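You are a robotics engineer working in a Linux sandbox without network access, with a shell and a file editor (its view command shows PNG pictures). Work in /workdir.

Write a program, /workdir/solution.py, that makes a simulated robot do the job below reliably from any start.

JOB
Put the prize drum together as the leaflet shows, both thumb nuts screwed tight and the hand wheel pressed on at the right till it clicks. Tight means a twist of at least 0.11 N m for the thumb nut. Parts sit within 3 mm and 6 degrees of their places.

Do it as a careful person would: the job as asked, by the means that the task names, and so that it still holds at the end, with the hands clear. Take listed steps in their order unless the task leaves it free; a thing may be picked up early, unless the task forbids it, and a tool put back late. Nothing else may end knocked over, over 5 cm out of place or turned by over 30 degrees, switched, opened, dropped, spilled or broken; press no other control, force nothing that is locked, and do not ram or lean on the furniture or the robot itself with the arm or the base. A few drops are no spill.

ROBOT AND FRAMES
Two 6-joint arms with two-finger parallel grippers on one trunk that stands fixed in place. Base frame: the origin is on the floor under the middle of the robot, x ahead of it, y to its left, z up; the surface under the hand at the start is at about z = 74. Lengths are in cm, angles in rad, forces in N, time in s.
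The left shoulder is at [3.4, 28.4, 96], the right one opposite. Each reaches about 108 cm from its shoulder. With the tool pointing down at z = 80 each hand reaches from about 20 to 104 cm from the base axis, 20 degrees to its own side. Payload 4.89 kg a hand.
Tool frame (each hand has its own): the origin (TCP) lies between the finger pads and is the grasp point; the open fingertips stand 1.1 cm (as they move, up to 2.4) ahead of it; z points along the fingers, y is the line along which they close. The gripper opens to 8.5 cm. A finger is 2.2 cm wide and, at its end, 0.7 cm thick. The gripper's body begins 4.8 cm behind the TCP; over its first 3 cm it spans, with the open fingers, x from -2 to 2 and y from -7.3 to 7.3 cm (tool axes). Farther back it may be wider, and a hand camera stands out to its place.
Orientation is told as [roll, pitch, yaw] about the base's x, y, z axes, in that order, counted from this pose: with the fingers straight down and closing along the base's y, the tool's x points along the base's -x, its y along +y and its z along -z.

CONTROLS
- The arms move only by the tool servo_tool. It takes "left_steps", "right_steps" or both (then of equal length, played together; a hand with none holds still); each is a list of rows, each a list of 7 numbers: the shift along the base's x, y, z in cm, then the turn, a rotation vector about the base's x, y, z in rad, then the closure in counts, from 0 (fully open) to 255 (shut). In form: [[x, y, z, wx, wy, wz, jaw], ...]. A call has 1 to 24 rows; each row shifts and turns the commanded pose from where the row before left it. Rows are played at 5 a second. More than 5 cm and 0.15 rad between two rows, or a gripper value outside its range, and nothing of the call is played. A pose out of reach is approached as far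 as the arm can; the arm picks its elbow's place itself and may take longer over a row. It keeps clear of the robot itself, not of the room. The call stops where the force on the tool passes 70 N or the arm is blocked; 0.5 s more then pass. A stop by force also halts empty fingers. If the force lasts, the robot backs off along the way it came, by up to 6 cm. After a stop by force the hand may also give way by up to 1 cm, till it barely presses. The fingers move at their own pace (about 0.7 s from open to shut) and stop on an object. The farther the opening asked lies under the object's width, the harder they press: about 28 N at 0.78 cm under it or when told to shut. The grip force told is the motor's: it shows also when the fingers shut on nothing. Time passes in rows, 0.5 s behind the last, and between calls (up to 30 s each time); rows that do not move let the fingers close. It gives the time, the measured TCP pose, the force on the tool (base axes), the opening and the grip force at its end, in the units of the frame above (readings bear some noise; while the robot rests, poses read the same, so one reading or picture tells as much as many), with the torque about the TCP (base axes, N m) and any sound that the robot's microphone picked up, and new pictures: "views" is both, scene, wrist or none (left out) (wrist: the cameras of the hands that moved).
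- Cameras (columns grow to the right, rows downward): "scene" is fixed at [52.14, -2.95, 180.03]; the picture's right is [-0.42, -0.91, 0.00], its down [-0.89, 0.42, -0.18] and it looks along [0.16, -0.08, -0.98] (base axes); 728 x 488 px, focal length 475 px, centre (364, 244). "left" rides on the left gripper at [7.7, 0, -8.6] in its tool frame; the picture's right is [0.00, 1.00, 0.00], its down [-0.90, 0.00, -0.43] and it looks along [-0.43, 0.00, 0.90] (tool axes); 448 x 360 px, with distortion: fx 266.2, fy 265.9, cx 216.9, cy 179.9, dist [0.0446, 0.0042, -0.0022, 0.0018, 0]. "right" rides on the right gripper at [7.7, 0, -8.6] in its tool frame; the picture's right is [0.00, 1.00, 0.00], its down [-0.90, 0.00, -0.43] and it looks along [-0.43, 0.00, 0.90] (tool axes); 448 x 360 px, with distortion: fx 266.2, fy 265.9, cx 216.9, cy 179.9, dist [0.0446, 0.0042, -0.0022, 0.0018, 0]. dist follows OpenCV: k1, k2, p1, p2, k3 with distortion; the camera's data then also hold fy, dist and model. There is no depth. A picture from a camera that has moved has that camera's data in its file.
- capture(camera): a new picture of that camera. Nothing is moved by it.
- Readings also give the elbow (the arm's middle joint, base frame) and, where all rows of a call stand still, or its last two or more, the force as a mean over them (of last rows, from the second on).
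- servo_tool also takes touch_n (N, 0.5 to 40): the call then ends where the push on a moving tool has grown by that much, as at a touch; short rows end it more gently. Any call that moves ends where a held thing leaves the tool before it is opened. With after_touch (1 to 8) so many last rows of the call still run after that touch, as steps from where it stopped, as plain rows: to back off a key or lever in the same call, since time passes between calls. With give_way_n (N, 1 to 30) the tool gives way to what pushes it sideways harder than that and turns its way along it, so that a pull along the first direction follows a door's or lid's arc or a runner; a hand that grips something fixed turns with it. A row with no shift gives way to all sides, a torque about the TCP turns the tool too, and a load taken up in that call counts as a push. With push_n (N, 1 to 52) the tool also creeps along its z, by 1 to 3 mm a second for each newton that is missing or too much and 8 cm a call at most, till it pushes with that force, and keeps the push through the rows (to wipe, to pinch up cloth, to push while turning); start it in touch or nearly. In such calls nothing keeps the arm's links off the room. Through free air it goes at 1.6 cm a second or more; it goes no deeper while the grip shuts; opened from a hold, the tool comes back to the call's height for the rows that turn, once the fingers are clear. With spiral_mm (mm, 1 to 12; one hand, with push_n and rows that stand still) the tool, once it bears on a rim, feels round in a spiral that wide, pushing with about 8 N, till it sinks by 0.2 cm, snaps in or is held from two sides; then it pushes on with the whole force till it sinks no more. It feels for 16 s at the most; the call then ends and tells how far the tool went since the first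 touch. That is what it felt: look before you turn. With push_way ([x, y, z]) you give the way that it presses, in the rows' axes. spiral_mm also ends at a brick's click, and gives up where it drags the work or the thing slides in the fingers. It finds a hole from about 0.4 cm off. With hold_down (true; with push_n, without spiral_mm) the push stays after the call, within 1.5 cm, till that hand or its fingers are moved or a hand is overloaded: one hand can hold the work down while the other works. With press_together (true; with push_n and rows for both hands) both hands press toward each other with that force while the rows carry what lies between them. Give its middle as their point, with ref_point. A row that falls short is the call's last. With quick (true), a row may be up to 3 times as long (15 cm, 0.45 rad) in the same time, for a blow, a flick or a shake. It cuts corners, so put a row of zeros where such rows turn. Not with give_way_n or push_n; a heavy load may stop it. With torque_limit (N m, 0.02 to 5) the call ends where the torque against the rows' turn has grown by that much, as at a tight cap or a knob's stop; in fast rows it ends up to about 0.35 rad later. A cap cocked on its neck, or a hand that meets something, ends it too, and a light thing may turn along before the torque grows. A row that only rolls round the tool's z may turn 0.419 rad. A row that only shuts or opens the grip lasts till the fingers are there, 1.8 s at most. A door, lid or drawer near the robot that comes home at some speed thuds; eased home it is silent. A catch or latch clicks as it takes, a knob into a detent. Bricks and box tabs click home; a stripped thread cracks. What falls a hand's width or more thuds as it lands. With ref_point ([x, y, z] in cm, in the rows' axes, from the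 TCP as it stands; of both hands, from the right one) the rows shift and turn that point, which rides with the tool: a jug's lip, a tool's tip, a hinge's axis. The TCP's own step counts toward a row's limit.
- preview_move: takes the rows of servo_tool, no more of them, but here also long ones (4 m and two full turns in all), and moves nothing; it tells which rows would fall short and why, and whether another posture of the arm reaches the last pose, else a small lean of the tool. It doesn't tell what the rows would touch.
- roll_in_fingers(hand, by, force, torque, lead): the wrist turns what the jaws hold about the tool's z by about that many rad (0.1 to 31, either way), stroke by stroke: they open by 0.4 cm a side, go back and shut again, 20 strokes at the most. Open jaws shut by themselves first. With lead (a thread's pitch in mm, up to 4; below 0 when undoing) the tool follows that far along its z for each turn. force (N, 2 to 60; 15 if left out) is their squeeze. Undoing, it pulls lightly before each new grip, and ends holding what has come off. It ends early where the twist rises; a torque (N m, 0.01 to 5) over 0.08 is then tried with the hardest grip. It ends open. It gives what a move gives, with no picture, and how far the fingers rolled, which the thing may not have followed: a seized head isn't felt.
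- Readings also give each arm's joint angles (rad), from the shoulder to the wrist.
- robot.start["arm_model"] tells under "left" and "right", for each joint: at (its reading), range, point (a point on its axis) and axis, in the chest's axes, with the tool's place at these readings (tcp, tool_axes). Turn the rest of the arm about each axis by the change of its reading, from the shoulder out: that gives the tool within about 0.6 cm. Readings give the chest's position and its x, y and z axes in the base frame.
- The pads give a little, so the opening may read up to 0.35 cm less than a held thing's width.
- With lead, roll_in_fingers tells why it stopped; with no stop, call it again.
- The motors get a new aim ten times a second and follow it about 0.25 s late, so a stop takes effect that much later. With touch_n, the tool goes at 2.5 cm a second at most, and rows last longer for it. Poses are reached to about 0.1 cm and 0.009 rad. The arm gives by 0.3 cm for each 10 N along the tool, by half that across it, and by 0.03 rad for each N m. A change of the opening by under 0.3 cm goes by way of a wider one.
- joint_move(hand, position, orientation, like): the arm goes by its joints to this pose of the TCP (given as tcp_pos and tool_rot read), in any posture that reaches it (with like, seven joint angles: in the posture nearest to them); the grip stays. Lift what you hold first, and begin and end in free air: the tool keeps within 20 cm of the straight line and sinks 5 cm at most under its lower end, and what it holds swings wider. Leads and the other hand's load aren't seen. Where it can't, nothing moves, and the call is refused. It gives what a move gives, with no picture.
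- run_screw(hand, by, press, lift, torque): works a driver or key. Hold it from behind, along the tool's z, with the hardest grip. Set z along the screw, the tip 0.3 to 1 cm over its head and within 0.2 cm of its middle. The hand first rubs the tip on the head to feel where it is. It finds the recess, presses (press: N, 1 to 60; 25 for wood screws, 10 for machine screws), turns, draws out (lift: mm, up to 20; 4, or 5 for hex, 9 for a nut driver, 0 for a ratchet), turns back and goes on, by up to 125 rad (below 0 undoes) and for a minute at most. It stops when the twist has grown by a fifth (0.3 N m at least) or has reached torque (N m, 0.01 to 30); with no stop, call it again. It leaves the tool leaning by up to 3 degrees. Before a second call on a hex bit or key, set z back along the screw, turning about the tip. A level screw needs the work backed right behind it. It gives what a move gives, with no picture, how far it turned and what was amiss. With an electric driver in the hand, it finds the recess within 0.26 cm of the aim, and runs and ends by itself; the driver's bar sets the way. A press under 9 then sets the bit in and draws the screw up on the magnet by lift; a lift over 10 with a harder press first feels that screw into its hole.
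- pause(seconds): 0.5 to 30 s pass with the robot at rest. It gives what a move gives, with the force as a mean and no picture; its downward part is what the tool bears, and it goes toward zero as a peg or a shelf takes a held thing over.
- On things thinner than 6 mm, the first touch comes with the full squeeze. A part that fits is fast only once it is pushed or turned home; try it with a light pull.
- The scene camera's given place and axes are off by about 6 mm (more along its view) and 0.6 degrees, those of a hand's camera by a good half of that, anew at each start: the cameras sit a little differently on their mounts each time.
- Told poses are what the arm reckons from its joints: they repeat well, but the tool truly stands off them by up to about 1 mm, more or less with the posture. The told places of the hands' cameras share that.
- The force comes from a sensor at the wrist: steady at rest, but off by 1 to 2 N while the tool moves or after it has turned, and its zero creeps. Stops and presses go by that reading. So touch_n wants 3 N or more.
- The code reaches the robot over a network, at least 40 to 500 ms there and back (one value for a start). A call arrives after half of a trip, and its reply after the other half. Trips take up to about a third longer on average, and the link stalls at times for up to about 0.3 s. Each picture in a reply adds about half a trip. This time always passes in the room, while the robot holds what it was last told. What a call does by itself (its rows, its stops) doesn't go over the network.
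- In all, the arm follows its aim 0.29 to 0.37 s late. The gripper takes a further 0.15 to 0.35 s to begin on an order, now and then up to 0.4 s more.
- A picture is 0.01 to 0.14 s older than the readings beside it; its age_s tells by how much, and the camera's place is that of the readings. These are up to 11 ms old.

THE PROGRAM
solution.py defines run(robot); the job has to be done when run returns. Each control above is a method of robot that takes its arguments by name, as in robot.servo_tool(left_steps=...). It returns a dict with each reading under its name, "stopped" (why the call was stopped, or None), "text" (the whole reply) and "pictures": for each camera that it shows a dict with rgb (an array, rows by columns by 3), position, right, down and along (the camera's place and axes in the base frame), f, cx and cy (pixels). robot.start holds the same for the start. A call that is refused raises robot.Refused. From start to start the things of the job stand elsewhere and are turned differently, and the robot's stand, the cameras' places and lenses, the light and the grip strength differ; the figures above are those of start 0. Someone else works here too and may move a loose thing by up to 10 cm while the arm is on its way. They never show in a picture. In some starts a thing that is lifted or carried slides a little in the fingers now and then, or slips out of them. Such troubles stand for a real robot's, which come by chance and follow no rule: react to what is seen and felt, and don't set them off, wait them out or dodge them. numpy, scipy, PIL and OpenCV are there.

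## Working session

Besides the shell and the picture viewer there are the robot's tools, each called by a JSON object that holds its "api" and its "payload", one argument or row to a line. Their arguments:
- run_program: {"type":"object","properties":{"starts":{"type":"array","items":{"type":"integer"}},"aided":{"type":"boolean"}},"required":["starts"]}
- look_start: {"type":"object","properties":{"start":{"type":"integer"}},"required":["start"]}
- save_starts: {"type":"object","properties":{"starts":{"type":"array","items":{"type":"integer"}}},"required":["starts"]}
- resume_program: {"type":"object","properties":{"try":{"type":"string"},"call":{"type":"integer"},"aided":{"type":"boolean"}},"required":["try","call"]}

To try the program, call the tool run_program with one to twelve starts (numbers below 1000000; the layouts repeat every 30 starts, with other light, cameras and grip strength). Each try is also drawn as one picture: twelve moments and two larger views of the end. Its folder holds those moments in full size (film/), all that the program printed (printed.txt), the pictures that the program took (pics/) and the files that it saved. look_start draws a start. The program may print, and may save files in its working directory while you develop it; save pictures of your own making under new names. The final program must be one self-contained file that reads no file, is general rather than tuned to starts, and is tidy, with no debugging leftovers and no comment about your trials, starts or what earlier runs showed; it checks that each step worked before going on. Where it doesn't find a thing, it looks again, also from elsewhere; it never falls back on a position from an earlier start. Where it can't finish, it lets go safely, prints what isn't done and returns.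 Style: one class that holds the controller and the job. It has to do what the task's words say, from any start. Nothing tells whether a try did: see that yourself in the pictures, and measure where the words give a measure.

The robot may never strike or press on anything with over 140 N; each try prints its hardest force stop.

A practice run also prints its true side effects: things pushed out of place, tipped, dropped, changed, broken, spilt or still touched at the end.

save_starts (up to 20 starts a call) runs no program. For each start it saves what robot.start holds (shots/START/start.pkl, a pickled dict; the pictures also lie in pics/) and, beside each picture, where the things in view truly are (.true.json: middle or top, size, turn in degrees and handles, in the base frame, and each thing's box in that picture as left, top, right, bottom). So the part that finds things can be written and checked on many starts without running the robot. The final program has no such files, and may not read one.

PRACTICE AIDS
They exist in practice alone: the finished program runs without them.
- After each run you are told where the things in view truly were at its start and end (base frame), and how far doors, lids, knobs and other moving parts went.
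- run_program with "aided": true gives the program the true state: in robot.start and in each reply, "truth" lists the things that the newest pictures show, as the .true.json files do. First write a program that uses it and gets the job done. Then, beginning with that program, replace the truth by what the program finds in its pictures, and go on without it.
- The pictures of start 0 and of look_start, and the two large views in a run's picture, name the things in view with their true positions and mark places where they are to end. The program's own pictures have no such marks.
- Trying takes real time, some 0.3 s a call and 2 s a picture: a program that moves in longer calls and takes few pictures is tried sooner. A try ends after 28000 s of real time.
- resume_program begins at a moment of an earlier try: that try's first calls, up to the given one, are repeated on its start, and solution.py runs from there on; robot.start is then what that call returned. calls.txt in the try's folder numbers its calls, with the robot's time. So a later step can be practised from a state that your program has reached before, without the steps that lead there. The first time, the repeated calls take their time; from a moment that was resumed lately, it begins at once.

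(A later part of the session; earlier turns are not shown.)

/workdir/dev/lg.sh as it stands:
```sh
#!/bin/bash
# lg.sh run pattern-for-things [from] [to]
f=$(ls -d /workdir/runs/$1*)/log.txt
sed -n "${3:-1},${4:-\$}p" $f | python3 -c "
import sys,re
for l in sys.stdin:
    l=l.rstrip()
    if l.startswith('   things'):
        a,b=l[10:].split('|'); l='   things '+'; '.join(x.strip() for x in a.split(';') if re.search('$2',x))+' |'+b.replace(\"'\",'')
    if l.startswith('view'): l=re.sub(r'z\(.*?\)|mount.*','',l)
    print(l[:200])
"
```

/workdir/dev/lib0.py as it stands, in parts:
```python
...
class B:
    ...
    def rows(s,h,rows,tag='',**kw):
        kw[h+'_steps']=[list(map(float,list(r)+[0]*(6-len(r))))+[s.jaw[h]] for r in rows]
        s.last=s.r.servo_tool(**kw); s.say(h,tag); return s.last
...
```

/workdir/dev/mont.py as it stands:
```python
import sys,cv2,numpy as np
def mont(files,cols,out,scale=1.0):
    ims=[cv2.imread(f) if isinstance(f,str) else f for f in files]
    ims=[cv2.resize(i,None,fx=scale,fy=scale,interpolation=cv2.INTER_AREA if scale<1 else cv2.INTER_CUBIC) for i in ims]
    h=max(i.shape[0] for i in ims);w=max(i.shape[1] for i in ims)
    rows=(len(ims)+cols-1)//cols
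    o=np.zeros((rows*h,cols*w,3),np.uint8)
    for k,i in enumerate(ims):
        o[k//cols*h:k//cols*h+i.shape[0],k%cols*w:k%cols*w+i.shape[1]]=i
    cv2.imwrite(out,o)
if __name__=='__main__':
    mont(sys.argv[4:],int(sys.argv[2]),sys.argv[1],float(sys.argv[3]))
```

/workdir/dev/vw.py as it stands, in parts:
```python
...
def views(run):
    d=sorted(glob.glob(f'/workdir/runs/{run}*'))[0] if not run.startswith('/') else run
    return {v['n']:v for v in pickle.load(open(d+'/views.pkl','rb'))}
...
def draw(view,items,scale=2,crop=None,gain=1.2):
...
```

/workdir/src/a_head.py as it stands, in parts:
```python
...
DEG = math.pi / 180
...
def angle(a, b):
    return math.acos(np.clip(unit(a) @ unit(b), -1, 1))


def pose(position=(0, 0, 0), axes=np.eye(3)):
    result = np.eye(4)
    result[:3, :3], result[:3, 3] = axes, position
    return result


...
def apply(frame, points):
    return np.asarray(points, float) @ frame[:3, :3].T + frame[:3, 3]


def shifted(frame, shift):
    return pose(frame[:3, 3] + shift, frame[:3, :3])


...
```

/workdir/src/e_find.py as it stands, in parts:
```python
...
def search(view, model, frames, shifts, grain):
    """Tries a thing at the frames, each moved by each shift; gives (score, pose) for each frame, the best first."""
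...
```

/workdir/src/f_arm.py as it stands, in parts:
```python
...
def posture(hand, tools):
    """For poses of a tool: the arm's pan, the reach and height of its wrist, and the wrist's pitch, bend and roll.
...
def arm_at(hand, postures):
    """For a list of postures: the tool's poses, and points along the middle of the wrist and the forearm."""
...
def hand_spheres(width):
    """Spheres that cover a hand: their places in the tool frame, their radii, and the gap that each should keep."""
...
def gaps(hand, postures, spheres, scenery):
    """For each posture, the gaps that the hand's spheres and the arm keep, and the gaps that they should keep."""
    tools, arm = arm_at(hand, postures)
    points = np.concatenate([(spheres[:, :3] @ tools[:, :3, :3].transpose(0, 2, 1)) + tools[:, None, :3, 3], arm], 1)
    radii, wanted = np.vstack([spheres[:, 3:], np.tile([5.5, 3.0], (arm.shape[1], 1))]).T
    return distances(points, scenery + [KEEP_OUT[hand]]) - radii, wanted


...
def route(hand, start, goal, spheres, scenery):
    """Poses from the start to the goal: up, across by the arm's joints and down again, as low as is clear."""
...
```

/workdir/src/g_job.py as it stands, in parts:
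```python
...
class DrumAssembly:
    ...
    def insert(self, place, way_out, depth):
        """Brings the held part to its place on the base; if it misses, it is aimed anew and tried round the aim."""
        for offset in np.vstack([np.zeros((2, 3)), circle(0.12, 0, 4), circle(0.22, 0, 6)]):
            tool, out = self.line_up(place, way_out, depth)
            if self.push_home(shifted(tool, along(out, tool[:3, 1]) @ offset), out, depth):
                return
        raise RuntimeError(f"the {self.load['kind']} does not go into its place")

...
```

{"api": "run_program", "payload": {
  "starts": [108,110,111,112,113,114,115,116,117,118,119,105],
  "aided": true
}}

```text
start 108: the program ran to its end; ended at 799 s after 334 calls; force stops 0; side effects: none; picture: runs/022_start108/film.png
truly, at the start (base frame, cm): drum base middle [75.4, -23.0, 75.4], turned -176.0 degrees; drum post middle [70.5, 8.1, 80.9], turned -2.0 degrees; drum post middle [79.5, 7.7, 80.9], turned -2.0 degrees; prize drum middle [78.3, -51.1, 79.6], turned 147.0 degrees; catch dish middle [60.9, -6.4, 75.1], turned 42.0 degrees; thumb nut middle [80.1, -4.7, 74.9], turned -23.0 degrees; thumb nut middle [64.3, 7.5, 75.7], turned 161.0 degrees; hand wheel middle [63.8, -54.4, 76.2], turned -5.0 degrees; drum wheel tray middle [73.8, -50.9, 74.7], turned -86.0 degrees; drum post tray middle [73.2, 13.5, 75.2], turned -92.0 degrees
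truly, at the end (base frame, cm): drum base middle [77.5, -22.9, 75.4], turned -173.0 degrees; drum post middle [71.1, -26.8, 80.9], turned 7.0 degrees; drum post middle [84.7, -25.0, 81.0], turned 7.0 degrees; prize drum middle [77.0, -26.0, 85.3], turned 97.0 degrees; catch dish middle [76.8, -17.8, 77.3], turned 51.0 degrees; thumb nut middle [71.1, -26.8, 87.0], turned 63.0 degrees; thumb nut middle [84.8, -25.0, 87.0], turned 174.0 degrees; hand wheel middle [67.8, -27.2, 85.3], turned -83.0 degrees
The prize drum is put together.

start 110: the program ran to its end; ended at 929 s after 428 calls; force stops 0; side effects: none; picture: runs/022_start110/film.png
truly, at the start (base frame, cm): drum base middle [70.6, -9.3, 75.4], turned 21.0 degrees; drum post middle [61.7, 12.9, 80.9], turned -3.0 degrees; drum post middle [70.7, 12.4, 80.9], turned -3.0 degrees; prize drum middle [70.8, -45.1, 79.6], turned 140.0 degrees; catch dish middle [54.0, 9.4, 75.9], turned -57.0 degrees; thumb nut middle [74.0, 21.2, 75.7], turned 151.0 degrees; thumb nut middle [61.8, 25.8, 75.7], turned -171.0 degrees; hand wheel middle [57.3, -34.5, 76.2], turned -48.0 degrees; drum post tray middle [64.5, 18.2, 75.2], turned -93.0 degrees; prize drum leaflet middle [96.4, -11.0, 87.3], turned -95.0 degrees; drum wheel tray middle [66.6, -43.4, 74.7], turned -106.0 degrees
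truly, at the end (base frame, cm): drum base middle [72.0, -2.9, 75.4], turned 28.0 degrees; drum post middle [64.6, -3.4, 81.0], turned 28.0 degrees; drum post middle [76.7, 2.9, 80.9], turned 28.0 degrees; prize drum middle [71.4, 0.2, 85.3], turned 118.0 degrees; catch dish middle [74.4, -7.5, 77.3], turned -37.0 degrees; thumb nut middle [64.5, -3.5, 87.0], turned 168.0 degrees; thumb nut middle [76.7, 2.9, 87.0], turned -150.0 degrees; hand wheel middle [79.7, 4.5, 85.3], turned -63.0 degrees
Setback with the hand wheel pressed on: the base is not where it was.
The prize drum is put together.

start 111: the program ran to its end; ended at 807 s after 346 calls; force stops 0; side effects: none; picture: runs/022_start111/film.png
truly, at the start (base frame, cm): drum base middle [61.0, -15.8, 75.4], turned 118.0 degrees; drum post middle [65.0, 13.7, 80.9], turned 1.0 degrees; drum post middle [74.0, 13.9, 80.9], turned 1.0 degrees; prize drum middle [69.5, -44.1, 79.6], turned 154.0 degrees; catch dish middle [58.8, 3.5, 75.1], turned 154.0 degrees; thumb nut middle [64.9, 17.7, 75.7], turned -180.0 degrees; thumb nut middle [56.6, 14.9, 75.7], turned -58.0 degrees; hand wheel middle [49.4, -36.9, 75.4], turned -171.0 degrees; drum wheel tray middle [65.0, -43.5, 74.7], turned -90.0 degrees; drum post tray middle [67.4, 19.2, 75.2], turned -89.0 degrees; prize drum leaflet middle [99.0, -14.3, 87.3], turned -75.0 degrees
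truly, at the end (base frame, cm): drum base middle [61.0, -15.9, 75.4], turned 119.0 degrees; drum post middle [55.1, -11.3, 81.0], turned 119.0 degrees; drum post middle [61.7, -23.4, 81.0], turned -61.0 degrees; prize drum middle [58.0, -16.5, 85.3], turned 28.0 degrees; catch dish middle [65.6, -13.3, 77.3], turned 153.0 degrees; thumb nut middle [61.7, -23.4, 87.0], turned -159.0 degrees; thumb nut middle [55.1, -11.2, 87.0], turned -85.0 degrees; hand wheel middle [53.6, -8.3, 85.3], turned -152.0 degrees
The prize drum is put together.

start 112: the program ran to its end; ended at 784 s after 301 calls; force stops 0; side effects: none; picture: runs/022_start112/film.png
truly, at the start (base frame, cm): drum base middle [55.6, -6.3, 75.4], turned -16.0 degrees; drum post middle [60.4, 17.7, 80.9], turned 22.0 degrees; drum post middle [68.8, 21.1, 80.9], turned 22.0 degrees; prize drum middle [65.2, -36.3, 79.6], turned 144.0 degrees; catch dish middle [52.8, 25.0, 75.9], turned 8.0 degrees; thumb nut middle [67.5, 32.8, 75.7], turned -12.0 degrees; thumb nut middle [58.9, 29.1, 75.7], turned 118.0 degrees; hand wheel middle [52.5, -43.0, 76.2], turned -32.0 degrees; drum post tray middle [60.7, 23.7, 75.2], turned -68.0 degrees; drum wheel tray middle [60.7, -36.0, 74.7], turned -86.0 degrees
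truly, at the end (base frame, cm): drum base middle [55.6, -6.3, 75.4], turned -16.0 degrees; drum post middle [63.0, -5.4, 80.9], turned -16.0 degrees; drum post middle [49.9, -1.5, 81.0], turned -16.0 degrees; prize drum middle [57.4, -3.7, 85.3], turned -106.0 degrees; catch dish middle [54.2, -11.3, 77.3], turned 6.0 degrees; thumb nut middle [63.0, -5.4, 87.0], turned -13.0 degrees; thumb nut middle [49.9, -1.5, 87.0], turned 119.0 degrees; hand wheel middle [66.4, -6.3, 85.3], turned -106.0 degrees; drum wheel tray middle [60.7, -36.0, 74.7], turned -86.0 degrees
The prize drum is put together.

start 113: the program ran to its end; ended at 914 s after 333 calls; force stops 0; side effects: none; picture: runs/022_start113/film.png
truly, at the start (base frame, cm): drum base middle [82.1, -17.9, 75.4], turned -84.0 degrees; drum post middle [72.1, 5.4, 80.9], turned 9.0 degrees; drum post middle [81.0, 6.9, 80.9], turned 9.0 degrees; prize drum middle [79.2, -45.7, 79.6], turned 168.0 degrees; catch dish middle [65.5, -11.1, 75.1], turned 131.0 degrees; thumb nut middle [88.4, 15.3, 74.9], turned -127.0 degrees; thumb nut middle [70.1, 19.8, 75.7], turned -52.0 degrees; hand wheel middle [61.0, -50.9, 75.4], turned -117.0 degrees; drum post tray middle [73.7, 11.2, 75.2], turned -81.0 degrees
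truly, at the end (base frame, cm): drum base middle [82.1, -17.8, 75.4], turned -84.0 degrees; drum post middle [84.4, -10.7, 81.0], turned 96.0 degrees; drum post middle [85.7, -24.3, 80.9], turned -84.0 degrees; prize drum middle [85.2, -18.5, 85.3], turned 6.0 degrees; catch dish middle [76.9, -18.3, 77.3], turned 135.0 degrees; thumb nut middle [84.4, -10.7, 87.0], turned -159.0 degrees; thumb nut middle [85.7, -24.3, 87.0], turned -59.0 degrees; hand wheel middle [86.1, -27.8, 85.3], turned 6.0 degrees
The prize drum is put together.

start 114: the program ran to its end; ended at 815 s after 367 calls; force stops 0; side effects: none; picture: runs/022_start114/film.png
truly, at the start (base frame, cm): drum base middle [77.6, -10.9, 75.4], turned 152.0 degrees; drum post middle [64.7, 21.0, 80.9], turned -8.0 degrees; drum post middle [73.6, 19.7, 80.9], turned -8.0 degrees; prize drum middle [77.3, -40.9, 79.6], turned 152.0 degrees; catch dish middle [58.6, -14.1, 75.1], turned 49.0 degrees; thumb nut middle [86.4, 27.6, 74.9], turned 173.0 degrees; thumb nut middle [68.7, 34.1, 75.7], turned -75.0 degrees; hand wheel middle [59.6, -22.2, 75.4], turned -123.0 degrees; drum post tray middle [68.0, 26.1, 75.2], turned -98.0 degrees; drum wheel tray middle [72.8, -40.1, 74.7], turned -92.0 degrees
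truly, at the end (base frame, cm): drum base middle [77.7, -11.1, 75.4], turned 153.0 degrees; drum post middle [70.2, -10.8, 80.9], turned -26.0 degrees; drum post middle [82.4, -16.9, 81.0], turned -27.0 degrees; prize drum middle [75.5, -13.4, 85.3], turned -116.0 degrees; catch dish middle [80.0, -6.4, 77.3], turned 53.0 degrees; thumb nut middle [82.5, -16.9, 87.0], turned 147.0 degrees; thumb nut middle [70.2, -10.8, 87.0], turned -72.0 degrees; hand wheel middle [67.1, -9.2, 85.3], turned -116.0 degrees
The prize drum is put together.

start 115: the program ran to its end; ended at 729 s after 315 calls; force stops 0; side effects: none; picture: runs/022_start115/film.png
truly, at the start (base frame, cm): drum base middle [71.7, -10.6, 75.4], turned 89.0 degrees; drum post middle [69.5, 11.6, 80.9], turned 2.0 degrees; drum post middle [78.5, 11.9, 80.9], turned 2.0 degrees; prize drum middle [75.2, -47.5, 79.6], turned 148.0 degrees; catch dish middle [55.9, -5.5, 75.1], turned 119.0 degrees; thumb nut middle [70.9, 20.0, 75.7], turned 18.0 degrees; thumb nut middle [63.7, 8.9, 75.7], turned -166.0 degrees; hand wheel middle [57.0, -19.1, 75.4], turned -92.0 degrees; drum post tray middle [71.9, 17.2, 75.2], turned -88.0 degrees; drum wheel tray middle [70.8, -46.4, 74.7], turned -95.0 degrees
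truly, at the end (base frame, cm): drum base middle [71.7, -10.6, 75.4], turned 89.0 degrees; drum post middle [68.8, -3.7, 81.0], turned 89.0 degrees; drum post middle [68.6, -17.4, 81.0], turned -91.0 degrees; prize drum middle [68.7, -9.7, 85.3], turned 179.0 degrees; catch dish middle [76.9, -10.7, 77.3], turned 118.0 degrees; thumb nut middle [68.6, -17.5, 87.0], turned 78.0 degrees; thumb nut middle [68.8, -3.7, 87.0], turned -133.0 degrees; hand wheel middle [68.9, -0.4, 85.3], turned -1.0 degrees
The prize drum is put together.

start 116: the program ran to its end; ended at 897 s after 385 calls; force stops 0; side effects: none; picture: runs/022_start116/film.png
truly, at the start (base frame, cm): drum base middle [73.7, -17.4, 75.4], turned -85.0 degrees; drum post middle [62.7, 13.9, 80.9], turned 7.0 degrees; drum post middle [71.6, 15.0, 80.9], turned 7.0 degrees; prize drum middle [68.7, -45.1, 79.6], turned 144.0 degrees; catch dish middle [58.3, -2.9, 75.1], turned 43.0 degrees; thumb nut middle [66.2, 28.2, 75.7], turned -146.0 degrees; thumb nut middle [52.4, 27.1, 75.7], turned 86.0 degrees; hand wheel middle [54.8, -39.5, 76.2], turned -178.0 degrees; drum post tray middle [64.5, 19.7, 75.2], turned -83.0 degrees; drum wheel tray middle [64.4, -43.9, 74.7], turned -97.0 degrees
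truly, at the end (base frame, cm): drum base middle [73.7, -17.4, 75.4], turned -85.0 degrees; drum post middle [77.3, -23.9, 80.9], turned -85.0 degrees; drum post middle [76.0, -10.3, 81.0], turned -85.0 degrees; prize drum middle [76.8, -18.0, 85.3], turned 6.0 degrees; catch dish middle [68.5, -17.9, 77.3], turned 48.0 degrees; thumb nut middle [77.3, -23.9, 87.0], turned -105.0 degrees; thumb nut middle [76.0, -10.2, 87.0], turned 120.0 degrees; hand wheel middle [77.7, -27.3, 85.3], turned -175.0 degrees; drum wheel tray middle [64.4, -43.9, 74.7], turned -97.0 degrees
truly, parts that move: fan dial turns from 0 (shut) to 70 (open) degrees: 0 at the start, 0 to 0 on the way, 0 at the end; fan rotor turns from 0 (shut) to 360 (open) degrees: -0 at the start, -0 to -0 on the way, -0 at the end
Setback with the left thumb nut screwed tight: the fingers missed the nut.
The prize drum is put together.

start 117: the program ran to its end; ended at 829 s after 307 calls; force stops 0; side effects: none; picture: runs/022_start117/film.png
truly, at the start (base frame, cm): drum base middle [63.4, -11.6, 75.4], turned -152.0 degrees; drum post middle [60.4, 12.0, 80.9], turned -4.0 degrees; drum post middle [69.4, 11.3, 80.9], turned -4.0 degrees; prize drum middle [69.0, -47.5, 79.6], turned 144.0 degrees; catch dish middle [54.0, 25.9, 75.9], turned -104.0 degrees; thumb nut middle [78.7, 12.0, 74.9], turned 55.0 degrees; thumb nut middle [67.6, 27.2, 75.7], turned -135.0 degrees; hand wheel middle [50.6, -39.4, 75.4], turned 18.0 degrees; drum post tray middle [63.3, 17.3, 75.2], turned -94.0 degrees; drum wheel tray middle [64.7, -46.1, 74.7], turned -100.0 degrees
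truly, at the end (base frame, cm): drum base middle [63.4, -11.6, 75.4], turned -152.0 degrees; drum post middle [58.8, -17.4, 80.9], turned 28.0 degrees; drum post middle [70.9, -11.0, 81.0], turned 28.0 degrees; prize drum middle [64.0, -14.6, 85.3], turned -62.0 degrees; catch dish middle [61.0, -6.9, 77.3], turned -108.0 degrees; thumb nut middle [58.8, -17.4, 87.0], turned 60.0 degrees; thumb nut middle [71.0, -11.0, 87.0], turned -146.0 degrees; hand wheel middle [55.7, -18.9, 85.3], turned 118.0 degrees; drum wheel tray middle [64.7, -46.1, 74.7], turned -100.0 degrees
The prize drum is put together.

start 118: the program ran to its end; ended at 1287 s after 635 calls; force stops 0; side effects: none; picture: runs/022_start118/film.png
truly, at the start (base frame, cm): drum base middle [59.6, -1.6, 75.4], turned -25.0 degrees; drum post middle [56.5, 20.7, 80.9], turned 2.0 degrees; drum post middle [65.5, 20.9, 80.9], turned 2.0 degrees; prize drum middle [67.2, -32.2, 79.6], turned 153.0 degrees; catch dish middle [50.7, 35.7, 75.9], turned 10.0 degrees; thumb nut middle [69.9, 24.5, 75.7], turned -53.0 degrees; thumb nut middle [64.1, 33.9, 75.7], turned -114.0 degrees; hand wheel middle [45.7, -30.5, 75.4], turned -15.0 degrees; drum post tray middle [58.9, 26.2, 75.2], turned -88.0 degrees; drum wheel tray middle [62.7, -31.5, 74.7], turned -91.0 degrees; prize drum leaflet middle [90.7, -1.1, 87.3], turned -97.0 degrees
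truly, at the end (base frame, cm): drum base middle [59.6, -1.6, 75.4], turned -25.0 degrees; drum post middle [67.1, -1.8, 80.9], turned -25.0 degrees; drum post middle [54.7, 4.0, 80.9], turned -24.0 degrees; prize drum middle [61.9, 0.6, 85.3], turned -115.0 degrees; catch dish middle [57.5, -6.3, 77.3], turned 14.0 degrees; thumb nut middle [54.7, 4.0, 87.0], turned 28.0 degrees; thumb nut middle [67.1, -1.8, 87.0], turned -100.0 degrees; hand wheel middle [54.6, -25.7, 76.2], turned -44.0 degrees; drum wheel tray middle [62.7, -31.5, 74.7], turned -91.0 degrees; drum post tray middle [58.9, 26.2, 75.2], turned -88.0 degrees; prize drum leaflet middle [90.7, -1.1, 87.3], turned -97.0 degrees
Setback with the hand wheel pressed on: the wheel is no longer between the fingers.
Setback with the hand wheel pressed on: the wheel lies where no hand can take it.
Setback with the hand wheel pressed on: the wheel lies where no hand can take it.
Setback with the hand wheel pressed on: the wheel lies where no hand can take it.
Setback with the hand wheel pressed on: the wheel lies where no hand can take it.
CUT OFF by the dev hook

start 119: the program ran to its end; ended at 1244 s after 474 calls; force stops 0; side effects: none; picture: runs/022_start119/film.png
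truly, at the start (base frame, cm): drum base middle [66.3, -10.9, 75.4], turned -5.0 degrees; drum post middle [60.2, 13.6, 80.9], turned -9.0 degrees; drum post middle [69.0, 12.1, 80.9], turned -9.0 degrees; prize drum middle [70.1, -43.6, 79.6], turned 174.0 degrees; catch dish middle [62.6, 28.4, 75.9], turned -105.0 degrees; thumb nut middle [73.0, 25.3, 75.7], turned -6.0 degrees; thumb nut middle [58.8, 20.9, 75.7], turned -164.0 degrees; hand wheel middle [56.2, -39.0, 76.2], turned 75.0 degrees; drum post tray middle [63.5, 18.6, 75.2], turned -99.0 degrees
truly, at the end (base frame, cm): drum base middle [66.3, -10.9, 75.4], turned -5.0 degrees; drum post middle [59.7, -7.3, 81.0], turned -5.0 degrees; drum post middle [73.3, -8.4, 80.9], turned -5.0 degrees; prize drum middle [67.4, -8.0, 85.3], turned 86.0 degrees; catch dish middle [65.9, -16.0, 77.3], turned -91.0 degrees; thumb nut middle [59.6, -7.3, 87.0], turned -8.0 degrees; thumb nut middle [73.3, -8.4, 87.0], turned 121.0 degrees; hand wheel middle [76.7, -8.7, 85.3], turned -95.0 degrees
Setback with the dish in the recess: the dish is not where it was.
Setback with the dish in the recess: the fingers missed the dish.
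The prize drum is put together.

start 105: the program ran to its end; ended at 873 s after 363 calls; force stops 0; side effects: none; picture: runs/022_start105/film.png
truly, at the start (base frame, cm): drum base middle [72.9, -11.8, 75.4], turned 67.0 degrees; drum post middle [61.1, 11.0, 80.9], turned 8.0 degrees; drum post middle [70.0, 12.2, 80.9], turned 8.0 degrees; prize drum middle [71.0, -46.7, 79.6], turned 147.0 degrees; catch dish middle [81.1, 25.5, 75.1], turned 22.0 degrees; thumb nut middle [69.1, 17.0, 75.7], turned -81.0 degrees; thumb nut middle [63.0, 16.1, 75.7], turned 108.0 degrees; hand wheel middle [59.7, -50.8, 76.2], turned -144.0 degrees; drum post tray middle [62.8, 16.8, 75.2], turned -82.0 degrees
truly, at the end (base frame, cm): drum base middle [72.9, -11.8, 75.4], turned 67.0 degrees; drum post middle [67.5, -16.9, 81.0], turned 67.0 degrees; drum post middle [72.9, -4.3, 80.9], turned -113.0 degrees; prize drum middle [70.5, -9.7, 85.3], turned -24.0 degrees; catch dish middle [77.7, -13.8, 77.3], turned 14.0 degrees; thumb nut middle [72.9, -4.3, 87.0], turned -87.0 degrees; thumb nut middle [67.4, -16.9, 87.0], turned 92.0 degrees; hand wheel middle [74.3, -1.2, 85.3], turned 157.0 degrees
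Setback with the right thumb nut screwed tight: the fingers missed the nut.
The prize drum is put together.
```

```bash
cd /workdir && for r in 108 110; do echo "### $r"; grep -E 'refind base|=== mount|!!|leant|push|heard|plan wheel' runs/022_start$r/log.txt | sed -E 's/z\([^)]*\)y/ y/' | cut -c1-130 | tail -42; done
```

```text
### 108
=== mount dish c27 t83 cpu 45
   refind base (75.54 -22.97 73.95) y-176 moved (0.12 0.30 0.09) (0.0 -0.1 -0.1) m1.08 s0.78 L172
  push dish True (75.20 -17.79 79.78) y-176 err (0.03 -0.00 -0.04)
   refind base (75.61 -23.01 73.98) y-176 moved (0.07 -0.04 -0.02) (-0.1 0.1 -0.2) m1.23 s0.85 L250
=== mount post c63 t148 cpu 46
   refind base (75.57 -23.04 73.96) y-176 moved (-0.03 -0.03 -0.04) (-0.0 -0.2 -0.0) m1.28 s0.82 L310
  push post True (68.92 -26.48 84.07) y-176 err (0.05 0.00 0.00)
   refind base (75.63 -23.11 73.95) y-176 moved (0.06 -0.07 -0.05) (-0.0 -0.0 0.3) m1.38 s0.86 L348
=== mount post c96 t207 cpu 50
   refind base (75.58 -22.97 73.93) y-176 moved (-0.05 0.14 -0.07) (0.0 0.1 -0.2) m1.49 s0.91 L170
  push post True (82.54 -25.50 84.02) y-176 err (0.07 0.00 0.07)
   refind base (75.61 -23.08 73.99) y-176 moved (0.03 -0.11 -0.01) (-0.0 -0.0 0.2) m1.49 s0.85 L215
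=== mount drum c129 t265 cpu 52
   refind base (75.40 -23.11 73.91) y-176 moved (-0.22 -0.03 -0.09) (-0.1 0.1 0.1) m1.02 s0.83 L551
  push drum True (75.65 -26.06 88.63) y94 err (0.07 0.07 0.11)
   refind base (75.34 -23.14 73.95) y-176 moved (-0.06 -0.03 -0.05) (-0.1 0.2 0.0) m1.11 s0.85 L506
=== mount nut c155 t318 cpu 57
   refind base (75.63 -23.07 73.95) y-176 moved (0.29 0.07 -0.05) (-0.2 -0.2 -0.3) m1.10 s0.74 L531
  push nut True (69.03 -26.46 89.30) y-176 err (0.06 0.03 0.11)
   refind base (75.63 -23.11 73.94) y-176 moved (-0.00 -0.04 -0.06) (-0.1 -0.1 0.4) m1.19 s0.86 L368
   refind base (75.69 -23.09 73.94) y-176 moved (0.06 0.02 -0.06) (-0.1 -0.1 -0.2) m1.16 s0.86 L361
   refind base (75.67 -23.06 73.95) y-176 moved (-0.01 0.02 -0.05) (-0.1 -0.1 -0.1) m1.18 s0.82 L356
=== mount nut c207 t492 cpu 59
   refind base (75.57 -23.04 73.92) y-176 moved (-0.11 0.02 -0.08) (-0.2 -0.2 0.2) m1.19 s0.73 L374
  push nut True (82.58 -25.48 89.18) y-161 err (0.07 0.00 0.03)
   refind base (75.67 -23.05 73.96) y-176 moved (0.10 -0.01 -0.04) (-0.2 -0.0 -0.0) m1.23 s0.80 L207
   refind base (75.68 -23.05 73.96) y-176 moved (0.01 -0.00 -0.04) (-0.2 -0.0 0.0) m1.20 s0.77 L210
   refind base (75.67 -23.04 73.94) y-176 moved (-0.01 0.01 -0.06) (-0.2 -0.0 -0.1) m1.24 s0.74 L210
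=== mount wheel c261 t666 cpu 61
  plan wheel 3.0 right 4.15 (64.71 -54.75 77.65) y165 
  plan wheel 2.4 right 4.15 (70.47 -51.37 77.65) y-151 
  plan wheel 2.2 right 4.15 (70.51 -51.28 77.64) y-150 
   refind base (75.93 -23.09 73.99) y-176 moved (0.26 -0.06 -0.01) (-0.1 -0.2 -0.3) m1.08 s0.73 L345
  push wheel False (64.44 -26.86 86.02) y-176 err (-2.40 -0.14 -0.05)
   refind base (77.65 -23.05 74.00) y-173 moved (1.72 0.04 -0.00) (-0.1 -0.2 3.0) m0.96 s0.80 L320
   refind base (77.65 -23.04 74.00) y-174 moved (-0.00 0.01 0.00) (-0.0 -0.1 -0.4) m1.00 s0.77 L329
    c318 r 5 (66.82 -27.26 86.12) F(-2.9 0.0 1.9) w 4.13 heard: snap; stopped in row 24 (right hand): touch
  push wheel True (66.32 -27.33 86.06) y-173 err (0.48 0.05 0.04)
   refind base (77.58 -23.10 74.03) y-173 moved (-0.06 -0.05 0.03) (-0.1 -0.1 0.5) m1.02 s0.82 L346
   refind base (77.60 -23.10 73.92) y-173 moved (0.02 -0.01 -0.08) (-0.1 0.2 0.6) m1.03 s0.58 L622
### 110
  push dish True (72.45 -14.27 79.21) y-174 err (0.02 0.07 0.07)
   refind base (70.64 -9.36 73.97) y21 moved (-0.03 0.02 -0.03) (-0.0 -0.0 -0.1) m1.23 s0.86 L251
=== mount post c51 t130 cpu 49
   refind base (70.65 -9.33 73.94) y21 moved (0.01 0.04 -0.06) (-0.1 0.1 0.2) m1.37 s0.83 L222
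  push post True (76.05 -4.06 84.04) y-159 err (0.05 -0.00 0.03)
   refind base (70.64 -9.34 73.96) y21 moved (-0.01 -0.02 -0.04) (-0.0 0.1 -0.1) m1.59 s0.91 L231
=== mount post c82 t182 cpu 51
   refind base (70.64 -9.30 73.96) y21 moved (0.00 0.04 -0.04) (0.0 -0.1 0.1) m1.21 s0.81 L347
  push post True (63.26 -8.90 84.07) y-159 err (0.03 0.04 -0.03)
   refind base (70.68 -9.32 73.97) y21 moved (0.03 -0.02 -0.03) (-0.1 -0.1 -0.2) m1.30 s0.89 L490
=== mount drum c113 t232 cpu 54
   refind base (70.56 -9.29 73.90) y21 moved (-0.12 0.04 -0.10) (-0.0 0.0 0.1) m1.08 s0.84 L563
  push drum True (69.51 -6.48 88.57) y-70 err (0.03 0.04 0.05)
   refind base (70.55 -9.29 73.90) y21 moved (-0.01 -0.01 -0.10) (-0.1 0.1 -0.0) m1.23 s0.85 L505
=== mount nut c147 t296 cpu 59
   refind base (70.66 -9.33 73.99) y21 moved (0.12 -0.04 -0.01) (0.0 -0.0 0.0) m1.14 s0.77 L397
  push nut True (75.99 -4.13 89.56) y-175 err (0.05 0.02 0.00)
   refind base (70.71 -9.34 73.99) y21 moved (0.05 -0.02 -0.01) (0.0 0.0 -0.1) m1.32 s0.84 L214
   refind base (70.70 -9.29 73.96) y21 moved (-0.01 0.06 -0.04) (0.1 0.1 -0.0) m1.25 s0.81 L211
   refind base (70.53 -9.40 73.99) y21 moved (-0.17 -0.12 -0.01) (-0.0 -0.0 0.0) m1.10 s0.77 L432
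=== mount nut c206 t464 cpu 61
   refind base (70.71 -9.36 73.97) y20 moved (0.17 0.05 -0.03) (-0.1 -0.2 -0.1) m1.02 s0.74 L496
  push nut True (63.22 -8.89 89.36) y-175 err (-0.02 0.03 0.08)
   refind base (70.68 -9.35 73.98) y21 moved (-0.02 0.01 -0.02) (-0.0 -0.0 0.2) m1.20 s0.86 L358
   refind base (70.71 -9.29 73.99) y21 moved (0.03 0.05 -0.01) (0.0 -0.1 0.1) m1.23 s0.88 L377
   refind base (70.52 -9.40 73.94) y21 moved (-0.19 -0.11 -0.06) (0.0 0.0 -0.1) m1.15 s0.77 L482
=== mount wheel c261 t623 cpu 63
  plan wheel 6.9 left 4.15 (56.40 -34.59 77.40) y0 
  plan wheel 6.5 left 4.15 (56.29 -34.31 77.42) y-14 
  plan wheel 6.5 left 4.15 (56.29 -34.26 77.41) y-15 
    c284 l  (82.84 -0.41 87.21) F(-0.3 6.1 -0.9) w 4.12 the left forearm leant on something, up to 11 N
   refind base (70.30 -9.60 74.01) y21 moved (-0.22 -0.19 0.01) (0.0 -0.0 0.2) m0.00 s0.10 L308
!! measure_base c288 the base is not where it was
   refind base (72.04 -2.78 73.85) y27 moved (-0.01 0.22 0.00) (0.1 0.0 0.0) m1.28 s0.89 L403
=== mount wheel c377 t835 cpu 91
  plan wheel 3.5 left 4.15 (56.01 -0.24 76.99) y152 
  plan wheel 2.7 left 4.15 (55.97 -0.27 76.97) y151 
   refind base (72.02 -2.84 74.01) y27 moved (-0.01 -0.06 0.01) (-0.0 0.1 0.1) m0.85 s0.81 L309
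    c410 l 5 (80.19 5.21 86.12) F(2.8 0.6 3.1) w 4.12 heard: snap; stopped in row 11 (left hand): touch
  push wheel True (80.66 5.53 86.06) y12 err (-0.49 -0.36 0.06)
   refind base (72.03 -2.82 74.02) y27 moved (0.01 0.01 0.02) (0.0 0.0 0.0) m0.96 s0.77 L378
   refind base (72.01 -2.91 73.90) y27 moved (-0.02 -0.09 -0.10) (0.1 -0.3 -0.1) m1.07 s0.67 L651
```

```bash
cd /workdir && grep -n '=== mount wheel' runs/022_start1{08,10}/log.txt; a=$(grep -n '=== mount wheel' runs/022_start108/log.txt | cut -d: -f1); dev/lg.sh 022_start108 'wheel' $a $((a+42)); echo; a=$(grep -n -m1 '=== mount wheel' runs/022_start110/log.txt | cut -d: -f1); sed -n "$a,$((a+22))p" runs/022_start110/log.txt | grep -v things | cut -c1-170
```

```text
runs/022_start108/log.txt:135:=== mount wheel c261 t666 cpu 61
runs/022_start110/log.txt:141:=== mount wheel c261 t623 cpu 63
runs/022_start110/log.txt:191:=== mount wheel c377 t835 cpu 91
=== mount wheel c261 t666 cpu 61
  plan wheel 3.0 right 4.15 (64.71 -54.75 77.65)z(-0.68 0.18 -0.71)y165
view 30 right c266 t675 (69.52 -55.94 82.56)y165
     rejected foreseen wheel (62.9 -55.8 76.8) r57 m0.23 s0.16
   things wheel(69.8 -51.7 76.9) r0 y-1 m1.57 s0.85 | missing []
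  plan wheel 2.4 right 4.15 (70.47 -51.37 77.65)z(-0.62 -0.34 -0.71)y-151
view 31 right c271 t684 (74.77 -48.87 82.60)y-151
   things wheel(69.9 -51.6 76.9) r0 y-0 m1.50 s0.77 | missing []
  plan wheel 2.2 right 4.15 (70.51 -51.28 77.64)z(-0.62 -0.35 -0.71)y-150
    c276 r 5 (70.60 -51.36 77.77) F(0.2 0.1 0.5) w 5.82
view 32 right c288 t713 (61.31 -27.14 87.81)y-175
   refind load (64.02 -26.94 87.25)z(-0.99 -0.07 -0.08)y-93 moved (-0.01 -0.04 -0.04) (-4.5 -0.0 0.0) m1.13 s0.97 L285
   refind base (75.93 -23.09 73.99)z(-0.00 0.00 1.00)y-176 moved (0.26 -0.06 -0.01) (-0.1 -0.2 -0.3) m1.08 s0.73 L345
    c292 r 5 (63.16 -26.96 85.85) F(-3.0 0.0 -0.5) w 4.13 stopped in row 17 (right hand): touch
    c294 r 5 (63.30 -26.99 85.87) F(-4.0 -0.5 -0.5) w 4.13 stopped in row 8 (right hand): touch
    c296 r 5 (63.67 -27.01 85.86) F(-4.5 -0.8 -0.5) w 4.13 stopped in row 13 (right hand): touch
    c298 r 5 (65.02 -26.82 85.96) F(-7.8 -2.4 0.0) w 4.13
    c299 r 5 (65.58 -26.74 85.96) F(-8.5 -2.1 -0.2) w 4.13
  push wheel False (64.44 -26.86 86.02)z(0.65 0.04 -0.76)y-176 err (-2.40 -0.14 -0.05)
view 33 right c305 t746 (61.58 -27.07 87.70)y-176
   refind load (64.29 -26.89 86.91)z(-1.00 -0.07 0.01)y-85 moved (-0.00 0.02 0.04) (0.6 -0.0 0.0) m1.12 s0.96 L280
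   refind base (77.65 -23.05 74.00)z(-0.00 0.00 1.00)y-173 moved (1.72 0.04 -0.00) (-0.1 -0.2 3.0) m0.96 s0.80 L320
view 34 right c310 t753 (63.39 -27.81 87.68)y-173
   refind load (66.09 -27.49 86.91)z(-0.99 -0.12 0.00)y-83 moved (-0.00 -0.00 -0.00) (0.2 -0.0 0.0) m1.12 s0.97 L280
   refind base (77.65 -23.04 74.00)z(-0.00 0.00 1.00)y-174 moved (-0.00 0.01 0.00) (-0.0 -0.1 -0.4) m1.00 s0.77 L329
    c314 r 5 (65.53 -27.29 86.15) F(-2.7 -0.8 0.5) w 4.13 stopped in row 23 (right hand): touch
    c316 r 5 (65.68 -27.33 86.15) F(-3.3 -0.9 2.7) w 4.13 stopped in row 10 (right hand): touch
    c318 r 5 (66.82 -27.26 86.12) F(-2.9 0.0 1.9) w 4.13 heard: snap; stopped in row 24 (right hand): touch
  push wheel True (66.32 -27.33 86.06)z(0.66 0.07 -0.75)y-173 err (0.48 0.05 0.04)
view 35 right c325 t782 (62.04 -27.75 91.41)y-173
   refind base (77.58 -23.10 74.03)z(-0.00 0.00 1.00)y-173 moved (-0.06 -0.05 0.03) (-0.1 -0.1 0.5) m1.02 s0.82 L346
   refind sits (69.30 -27.05 85.45)z(-0.99 -0.12 -0.03)y-83 moved (-0.05 0.08 -0.33) (1.6 0.0 0.3) m1.31 s0.90 L232
  sits wheel True
view 36 right c330 t790 (79.16 -20.06 94.82)y135
   refind base (77.60 -23.10 73.92)z(0.00 0.00 1.00)y-173 moved (0.02 -0.01 -0.08) (-0.1 0.2 0.6) m1.03 s0.58 L622
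   refind sits (76.83 -17.97 76.14)z(0.00 0.00 1.00)y-173 moved (0.11 0.02 0.03) (-0.0 0.0 -0.0) m1.51 s1.00 L56
  sits dish True
end cpu 65

=== mount wheel c261 t623 cpu 63
  plan wheel 6.9 left 4.15 (56.40 -34.59 77.40)z(0.87 -0.00 -0.50)y0 
view 30 left c266 t632 (50.33 -34.54 80.92)z(0.87 0.00 -0.50)y0 
  plan wheel 6.5 left 4.15 (56.29 -34.31 77.42)z(0.84 -0.21 -0.50)y-14 
view 31 left c271 t638 (50.42 -32.84 80.82)z(0.84 -0.21 -0.50)y-15 
  plan wheel 6.5 left 4.15 (56.29 -34.26 77.41)z(0.84 -0.22 -0.50)y-15 
    c276 l 5 (56.34 -34.40 77.26) F(-0.8 0.6 0.6) w 5.8 
    c284 l  (82.84 -0.41 87.21) F(-0.3 6.1 -0.9) w 4.12 the left forearm leant on something, up to 11 N
view 32 left c288 t664 (82.76 -0.43 87.17)z(-0.32 -0.58 -0.75)y5 
   refind load (80.42 -1.66 86.61)z(0.95 0.30 -0.11)y-94 moved (-0.04 -0.05 -0.01) (-7.1 0.1 -0.2) m1.17 s0.92 L324
   refind base (70.30 -9.60 74.01)z(-0.00 -0.00 1.00)y21 moved (-0.22 -0.19 0.01) (0.0 -0.0 0.2) m0.00 s0.10 L308
!! measure_base c288 the base is not where it was
    c295 l 3 (56.10 -0.32 77.10) F(0.1 -0.7 0.0) w 4.12 stopped in row 23 (left hand): touch
view 33 scene c306 t698  
     rejected foreseen base (73.6 -11.5 74.0) r0 m0.24 s0.21
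view 34 right c311 t715 (72.12 -10.99 101.56)z(-0.18 0.19 -0.97)y135 mount(7.97 -0.06 -8.60)0.86
     rejected foreseen base (69.3 -9.4 74.0) r0 m0.23 s0.23
view 35 right c313 t724 (56.62 -61.60 101.55)z(-0.18 0.18 -0.97)y135 mount(7.97 -0.06 -8.60)0.84
```

```bash
cd /workdir && sed -n '277,290p' runs/022_start110/calls.txt | tr '\n' ';'; cat > /tmp/r.py <<'EOF'
import sys; sys.path.insert(0,'/workdir/dev')
from vw import *
V=views('022_start110'); a,b=V[31],V[32]
start=shifted(a['tool']@pose(7*Z),4*Z); goal=b['tool']
sc=[(t['frame'],t['model']['solids']) for t in b['things']]
sp=hand_spheres(4.12)
P=np.array(route('left',start,goal,sp,sc)); q=posture('left',P)
g,w=gaps('left',q,sp,sc); T,A=arm_at('left',q)
for k in range(0,len(P),2): print(k,P[k][:3,3],P[k][:3,2],'hand %.1f'%g[k,:-6].min(),g[k,-6:],'end',A[k,3],q[k])
print([(t['kind'],t['frame'][:3,3]) for t in b['things']])
EOF
python /tmp/r.py
```

```text
277 648.6 s servo_tool;278 649.6 s servo_tool;279 650.5 s servo_tool;280 652.4 s servo_tool;281 654.1 s servo_tool;282 655.0 s servo_tool;283 655.9 s servo_tool;284 660.5 s servo_tool;285 661.4 s servo_tool;286 662.3 s servo_tool;287 663.2 s servo_tool;288 664.3 s servo_tool;289 671.2 s servo_tool;290 673.5 s servo_tool;0 [ 56.31 -34.29  81.32] [ 0.84 -0.21 -0.5 ] hand 4.2 [ 4.1   6.1   6.1   6.1  12.51 18.93] end [ 43.85 -16.8   85.6 ] [  1.    69.93 -10.4   -0.9    2.21  -2.71]
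2 [ 59.08 -33.47  83.34] [ 0.8  -0.2  -0.57] hand 4.6 [ 0.57 10.18 10.18 10.18 16.14 22.1 ] end [ 46.78 -15.39  89.68] [ 0.95 70.41 -6.32 -0.83  2.14 -2.71]
4 [ 64.07 -31.09  81.44] [ 0.69 -0.18 -0.7 ] hand 4.0 [ 2.32 12.34 12.34 12.34 17.88 23.41] end [ 52.49 -12.14  91.84] [ 0.86 71.36 -4.16 -0.7   1.99 -2.73]
6 [ 68.25 -27.89  79.83] [ 0.56 -0.17 -0.81] hand 2.1 [19.92 14.51 14.51  1.64 19.59 24.66] end [57.93 -8.32 94.01] [ 0.77 72.32 -1.99 -0.57  1.84 -2.75]
8 [ 71.61 -24.1   78.74] [ 0.41 -0.17 -0.9 ] hand 2.1 [20.95 16.68  3.34  1.25 21.26 25.85] end [63.06 -3.96 96.18] [ 0.68 73.27  0.18 -0.44  1.7  -2.76]
10 [ 74.25 -19.96  78.36] [ 0.24 -0.18 -0.95] hand -0.3 [21.9  18.84  2.86  4.37 22.9  26.95] end [67.83  0.93 98.34] [ 0.59 74.22  2.34 -0.31  1.55 -2.78]
12 [ 76.34 -15.66  78.8 ] [ 0.08 -0.23 -0.97] hand -0.8 [22.79 21.01 21.01 21.01 24.49 27.97] end [ 72.16   6.31 100.51] [ 0.49 75.18  4.51 -0.18  1.41 -2.79]
14 [ 78.1  -11.33  80.14] [-0.08 -0.3  -0.95] hand -0.8 [14.92 23.17 23.17 23.17 26.03 28.89] end [ 76.03  12.14 102.67] [ 0.4  76.13  6.67 -0.05  1.26 -2.81]
16 [79.8  -7.02 82.37] [-0.2  -0.4  -0.89] hand 0.5 [11.75 25.34 25.34 25.34 27.5  29.67] end [ 79.38  18.39 104.84] [ 0.31 77.08  8.84  0.08  1.11 -2.82]
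18 [81.69 -2.66 85.39] [-0.29 -0.51 -0.81] hand 0.9 [ 9.3  27.51 27.51 27.51 28.88 30.26] end [ 82.16  25.   107.01] [ 0.22 78.04 11.01  0.21  0.97 -2.84]
[('leaflet', array([96.11, -9.65, 74.  ])), ('tray', array([ 66.67, -43.4 ,  73.91])), ('tray', array([64.32, 18.2 , 74.01])), ('base', array([70.52, -9.4 , 74.  ])), ('rack', array([65.51, 12.78, 74.82]))]
```

```bash
cd /workdir && cat > dev/wp.py <<'EOF'
import sys,re,glob,numpy as np
for f in sorted(sum([glob.glob(f'/workdir/runs/{a}*/log.txt') for a in sys.argv[1:]],[])):
    L=open(f).read().split('\n')
    for i,l in enumerate(L):
        if l.startswith('  push wheel'):
            num=lambda s:np.array([float(x) for x in s.split()])
            tool=num(re.search(r'\((.*?)\)',l).group(1)); j=i-1; rows=[]
            while L[j].startswith('    c'): rows.insert(0,L[j]); j-=1
            yaw=float(re.search(r'\)y(-?\d+)',L[j]).group(1))*np.pi/180; out=np.array([np.cos(yaw),np.sin(yaw),0]); side=np.cross([0,0,1],out)
            tilt=re.findall(r'\((.*?)\)',L[j-1])[3].split()[0]
            s=''
            for r in rows:
                p,F=[num(x) for x in re.findall(r'\((.*?)\)',r)[:2]]
                if ' 5 (' in r: s+=' | %.2f (%.2f %.2f) F%.1f%s'%((p-tool)@out,(p-tool)@side,(p-tool)[2],F@out,' SNAP'*('snap' in r))
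            print(f.split('/')[-2][4:],l.split()[2][0],tilt,s)
EOF
python dev/wp.py 016 017 018 022
```

```text
start64 T 0.1 
start65 F 0.1  | -0.39 (0.13 0.06) F1.3
start65 T 0.1  | 0.65 (-0.11 0.01) F0.2 | -0.45 (0.01 0.02) F1.1 SNAP
start61 T -3.3  | 0.81 (0.15 0.11) F2.7 | 0.59 (0.09 0.08) F3.8 | -0.62 (0.07 0.10) F3.4 SNAP
start66 T -4.2  | 1.34 (-0.03 -0.02) F3.7 | 1.18 (-0.03 0.12) F3.9 | 1.01 (-0.05 0.09) F4.1 | -0.10 (0.06 0.10) F3.8 SNAP
start68 T 0.3  | 0.99 (-0.01 0.08) F2.5 | -0.21 (-0.06 0.12) F2.8 SNAP
start70 T -0.2  | 0.40 (0.09 -0.03) F0.0 | -0.73 (0.09 -0.03) F3.3 SNAP
start72 T 0.4  | 0.42 (-0.04 -0.01) F0.4 | -0.67 (-0.15 -0.02) F3.4 SNAP
start73 T -2.9  | 1.09 (-0.01 0.10) F1.9 | 0.97 (0.04 0.11) F3.7 | -0.16 (0.13 0.15) F3.3 SNAP
start74 T -4.3  | 0.94 (-0.05 -0.01) F3.3 | 0.49 (0.02 0.16) F3.2 | 0.38 (0.07 0.20) F3.3 | -0.46 (0.01 0.23) F1.4 | -0.68 (-0.04 0.21) F2.0 SNAP
start75 T -0.6  | 0.67 (-0.05 0.04) F0.1 | -0.61 (-0.08 0.06) F3.3 SNAP | -0.77 (-0.06 0.06) F3.6
start76 T 0.6  | 0.44 (-0.11 -0.01) F0.3 | -0.62 (-0.08 -0.01) F3.2 SNAP
start77 T 0.9  | 0.54 (0.20 0.00) F-0.8 | -0.64 (0.24 -0.02) F3.6 SNAP
start79 T 0.1  | 0.39 (0.14 0.02) F1.4 | -0.39 (0.14 0.10) F2.5 SNAP
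start105 T 0.3  | 0.59 (-0.12 0.09) F0.5 | 0.01 (-0.06 0.14) F2.5 SNAP
start108 F -4.5  | 1.28 (0.01 -0.17) F3.0 | 1.15 (0.05 -0.15) F4.0 | 0.78 (0.10 -0.16) F4.5 | -0.58 (0.00 -0.06) F7.9 | -1.15 (-0.04 -0.06) F8.6
start108 T 0.2  | 0.78 (-0.12 0.09) F2.8 | 0.64 (-0.07 0.09) F3.4 | -0.50 (-0.02 0.06) F2.9 SNAP
start110 T -0.6  | 0.75 (-0.13 -0.01) F1.8 | 0.37 (-0.03 0.04) F-0.1 | -0.34 (-0.12 0.02) F0.7 | -0.56 (-0.07 0.06) F2.8 SNAP
start111 F -4.6  | 0.83 (-0.03 0.07) F3.6 | 0.62 (-0.09 0.19) F3.5 | 0.55 (-0.10 0.21) F4.7 | 0.34 (-0.10 0.23) F0.5 | 0.21 (-0.11 0.19) F2.3
start111 T 0.6  | 0.85 (-0.06 0.10) F3.6 | 0.65 (-0.10 0.15) F2.7 | 0.48 (-0.13 0.21) F4.1 | -0.18 (0.00 0.19) F2.1 | -0.50 (-0.03 0.22) F1.9 SNAP
start112 T 0.6  | 0.52 (0.08 -0.01) F1.9 | -0.79 (0.02 0.05) F3.5 SNAP
start113 T -3.7  | 0.65 (0.15 0.08) F4.1 | -0.47 (0.16 0.08) F2.5 SNAP
start114 T -4.4  | 0.88 (0.04 -0.02) F3.3 | 0.76 (0.10 -0.03) F3.2 | 0.55 (0.00 0.01) F5.0 | -0.38 (0.12 0.11) F1.4 | -0.57 (0.09 0.09) F2.0 SNAP
start115 T -2.9  | 0.79 (-0.03 0.05) F2.8 | 0.61 (0.01 0.08) F3.3 | 0.52 (-0.03 0.13) F3.9 | -0.62 (-0.05 0.05) F3.6 SNAP
start116 F -5.5  | 0.84 (-0.02 0.07) F3.1 | 0.68 (0.01 0.13) F3.5 | 0.53 (-0.01 0.22) F4.0 | 0.47 (-0.02 0.23) F1.7 | -0.27 (0.07 0.23) F1.1
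start116 T 0.3  | 0.69 (-0.08 0.06) F2.3 | 0.59 (-0.05 0.10) F2.9 | 0.44 (0.03 0.16) F4.0 | -0.71 (0.05 0.16) F3.4 SNAP
start117 T 0.1  | 0.50 (-0.08 0.04) F0.1 | -0.62 (-0.21 0.05) F1.3 SNAP
start119 T -0.2  | 0.79 (-0.09 0.09) F-0.3 | -0.30 (-0.03 0.12) F2.3 SNAP
```

```bash
cd /workdir && cat > dev/wt.py <<'EOF'
import sys; sys.path.insert(0,'/workdir/dev')
from vw import *
ims=[]
for d in sorted(sum([glob.glob(f'/workdir/runs/{a}*') for a in sys.argv[1:]],[])):
    V=views(d)
    for n,v in V.items():
        if v['load'] and v['load']['kind']=='wheel' and v['truth'] and v.get('refinds'):
            name,th,a,scr,r=v['refinds'][0]
            t=[t for t in v['truth'] if t['name']=='hand wheel']
            if not t: continue
            t=t[0]; f0,f=th['frame'],r['frame']
            print(d[-8:],n,'lean %.0f'%(angle(v['load']['held'][:3,2],-Z)/DEG),'tilt true',t['tilt'],'prior %.1f fit %.1f'%(angle(f0[:3,2],Z)/DEG,angle(f[:3,2],Z)/DEG),'centre err',apply(f,1.46*Z)-t['centre'],'s%.2f'%r['support'])
            if d[-3:] in('108','116','112') and len(ims)<6: ims.append(draw(v,[(r['model'],f,scr)],3,30,1.6))
mont(ims,3,'/workdir/v/m.png',1)
EOF
python dev/wt.py 018 022
```

```text
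_start70 31 lean 60 tilt true 90 prior 90.1 fit 90.3 centre err [ 0.02 -0.09  0.01] s0.92
_start72 48 lean 45 tilt true 90 prior 90.0 fit 90.3 centre err [ 0.12 -0.11 -0.04] s0.81
_start73 36 lean 45 tilt true 90 prior 90.1 fit 93.0 centre err [-0.05  0.03  0.17] s0.98
_start74 30 lean 45 tilt true 90 prior 90.1 fit 94.5 centre err [-0.01 -0.11  0.15] s0.94
_start75 48 lean 60 tilt true 90 prior 89.7 fit 90.2 centre err [-0.   -0.    0.02] s0.92
_start76 30 lean 30 tilt true 57 prior 57.0 fit 57.2 centre err [0.09 0.05 0.01] s0.93
_start76 32 lean 75 tilt true 90 prior 89.7 fit 90.2 centre err [ 0.12 -0.04 -0.05] s0.59
_start77 31 lean 15 tilt true 57 prior 57.0 fit 57.3 centre err [0.04 0.05 0.03] s0.78
_start77 33 lean 90 tilt true 91 prior 90.3 fit 91.1 centre err [0.03 0.06 0.04] s0.82
_start79 31 lean 45 tilt true 90 prior 90.2 fit 90.1 centre err [ 0.03 -0.04  0.01] s0.97
start105 41 lean 60 tilt true 90 prior 90.0 fit 89.7 centre err [ 0.    0.02 -0.01] s0.91
start108 32 lean 45 tilt true 90 prior 89.8 fit 94.3 centre err [-0.03 -0.05  0.14] s0.97
start108 33 lean 50 tilt true 86 prior 90.1 fit 89.5 centre err [0.03 0.01 0.12] s0.96
start108 34 lean 49 tilt true 87 prior 90.1 fit 89.9 centre err [-0.06  0.03  0.11] s0.97
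start110 32 lean 60 tilt true 96 prior 89.9 fit 96.2 centre err [0.01 0.07 0.06] s0.92
start110 48 lean 60 tilt true 90 prior 90.3 fit 90.7 centre err [-0.03  0.    0.11] s0.89
start111 31 lean 45 tilt true 90 prior 90.0 fit 94.5 centre err [-0.05  0.2   0.17] s0.96
start111 32 lean 49 tilt true 86 prior 90.4 fit 89.8 centre err [-0.04  0.19  0.09] s0.97
start112 31 lean 45 tilt true 90 prior 90.0 fit 90.6 centre err [ 0.08  0.06 -0.14] s0.76
start113 34 lean 45 tilt true 90 prior 90.1 fit 93.8 centre err [-0.05 -0.07  0.13] s0.94
start114 35 lean 45 tilt true 90 prior 90.1 fit 94.5 centre err [-0.14  0.1   0.07] s0.94
start115 31 lean 45 tilt true 90 prior 89.8 fit 92.8 centre err [0.07 0.14 0.06] s0.98
start116 37 lean 45 tilt true 90 prior 89.5 fit 95.1 centre err [-0.07 -0.16  0.15] s0.95
start116 38 lean 51 tilt true 86 prior 90.2 fit 89.9 centre err [-0.05 -0.08  0.16] s0.93
start117 31 lean 60 tilt true 90 prior 90.1 fit 90.0 centre err [ 0.02 -0.01  0.1 ] s0.92
start119 54 lean 60 tilt true 89 prior 89.9 fit 89.9 centre err [0.08 0.   0.11] s0.87
```

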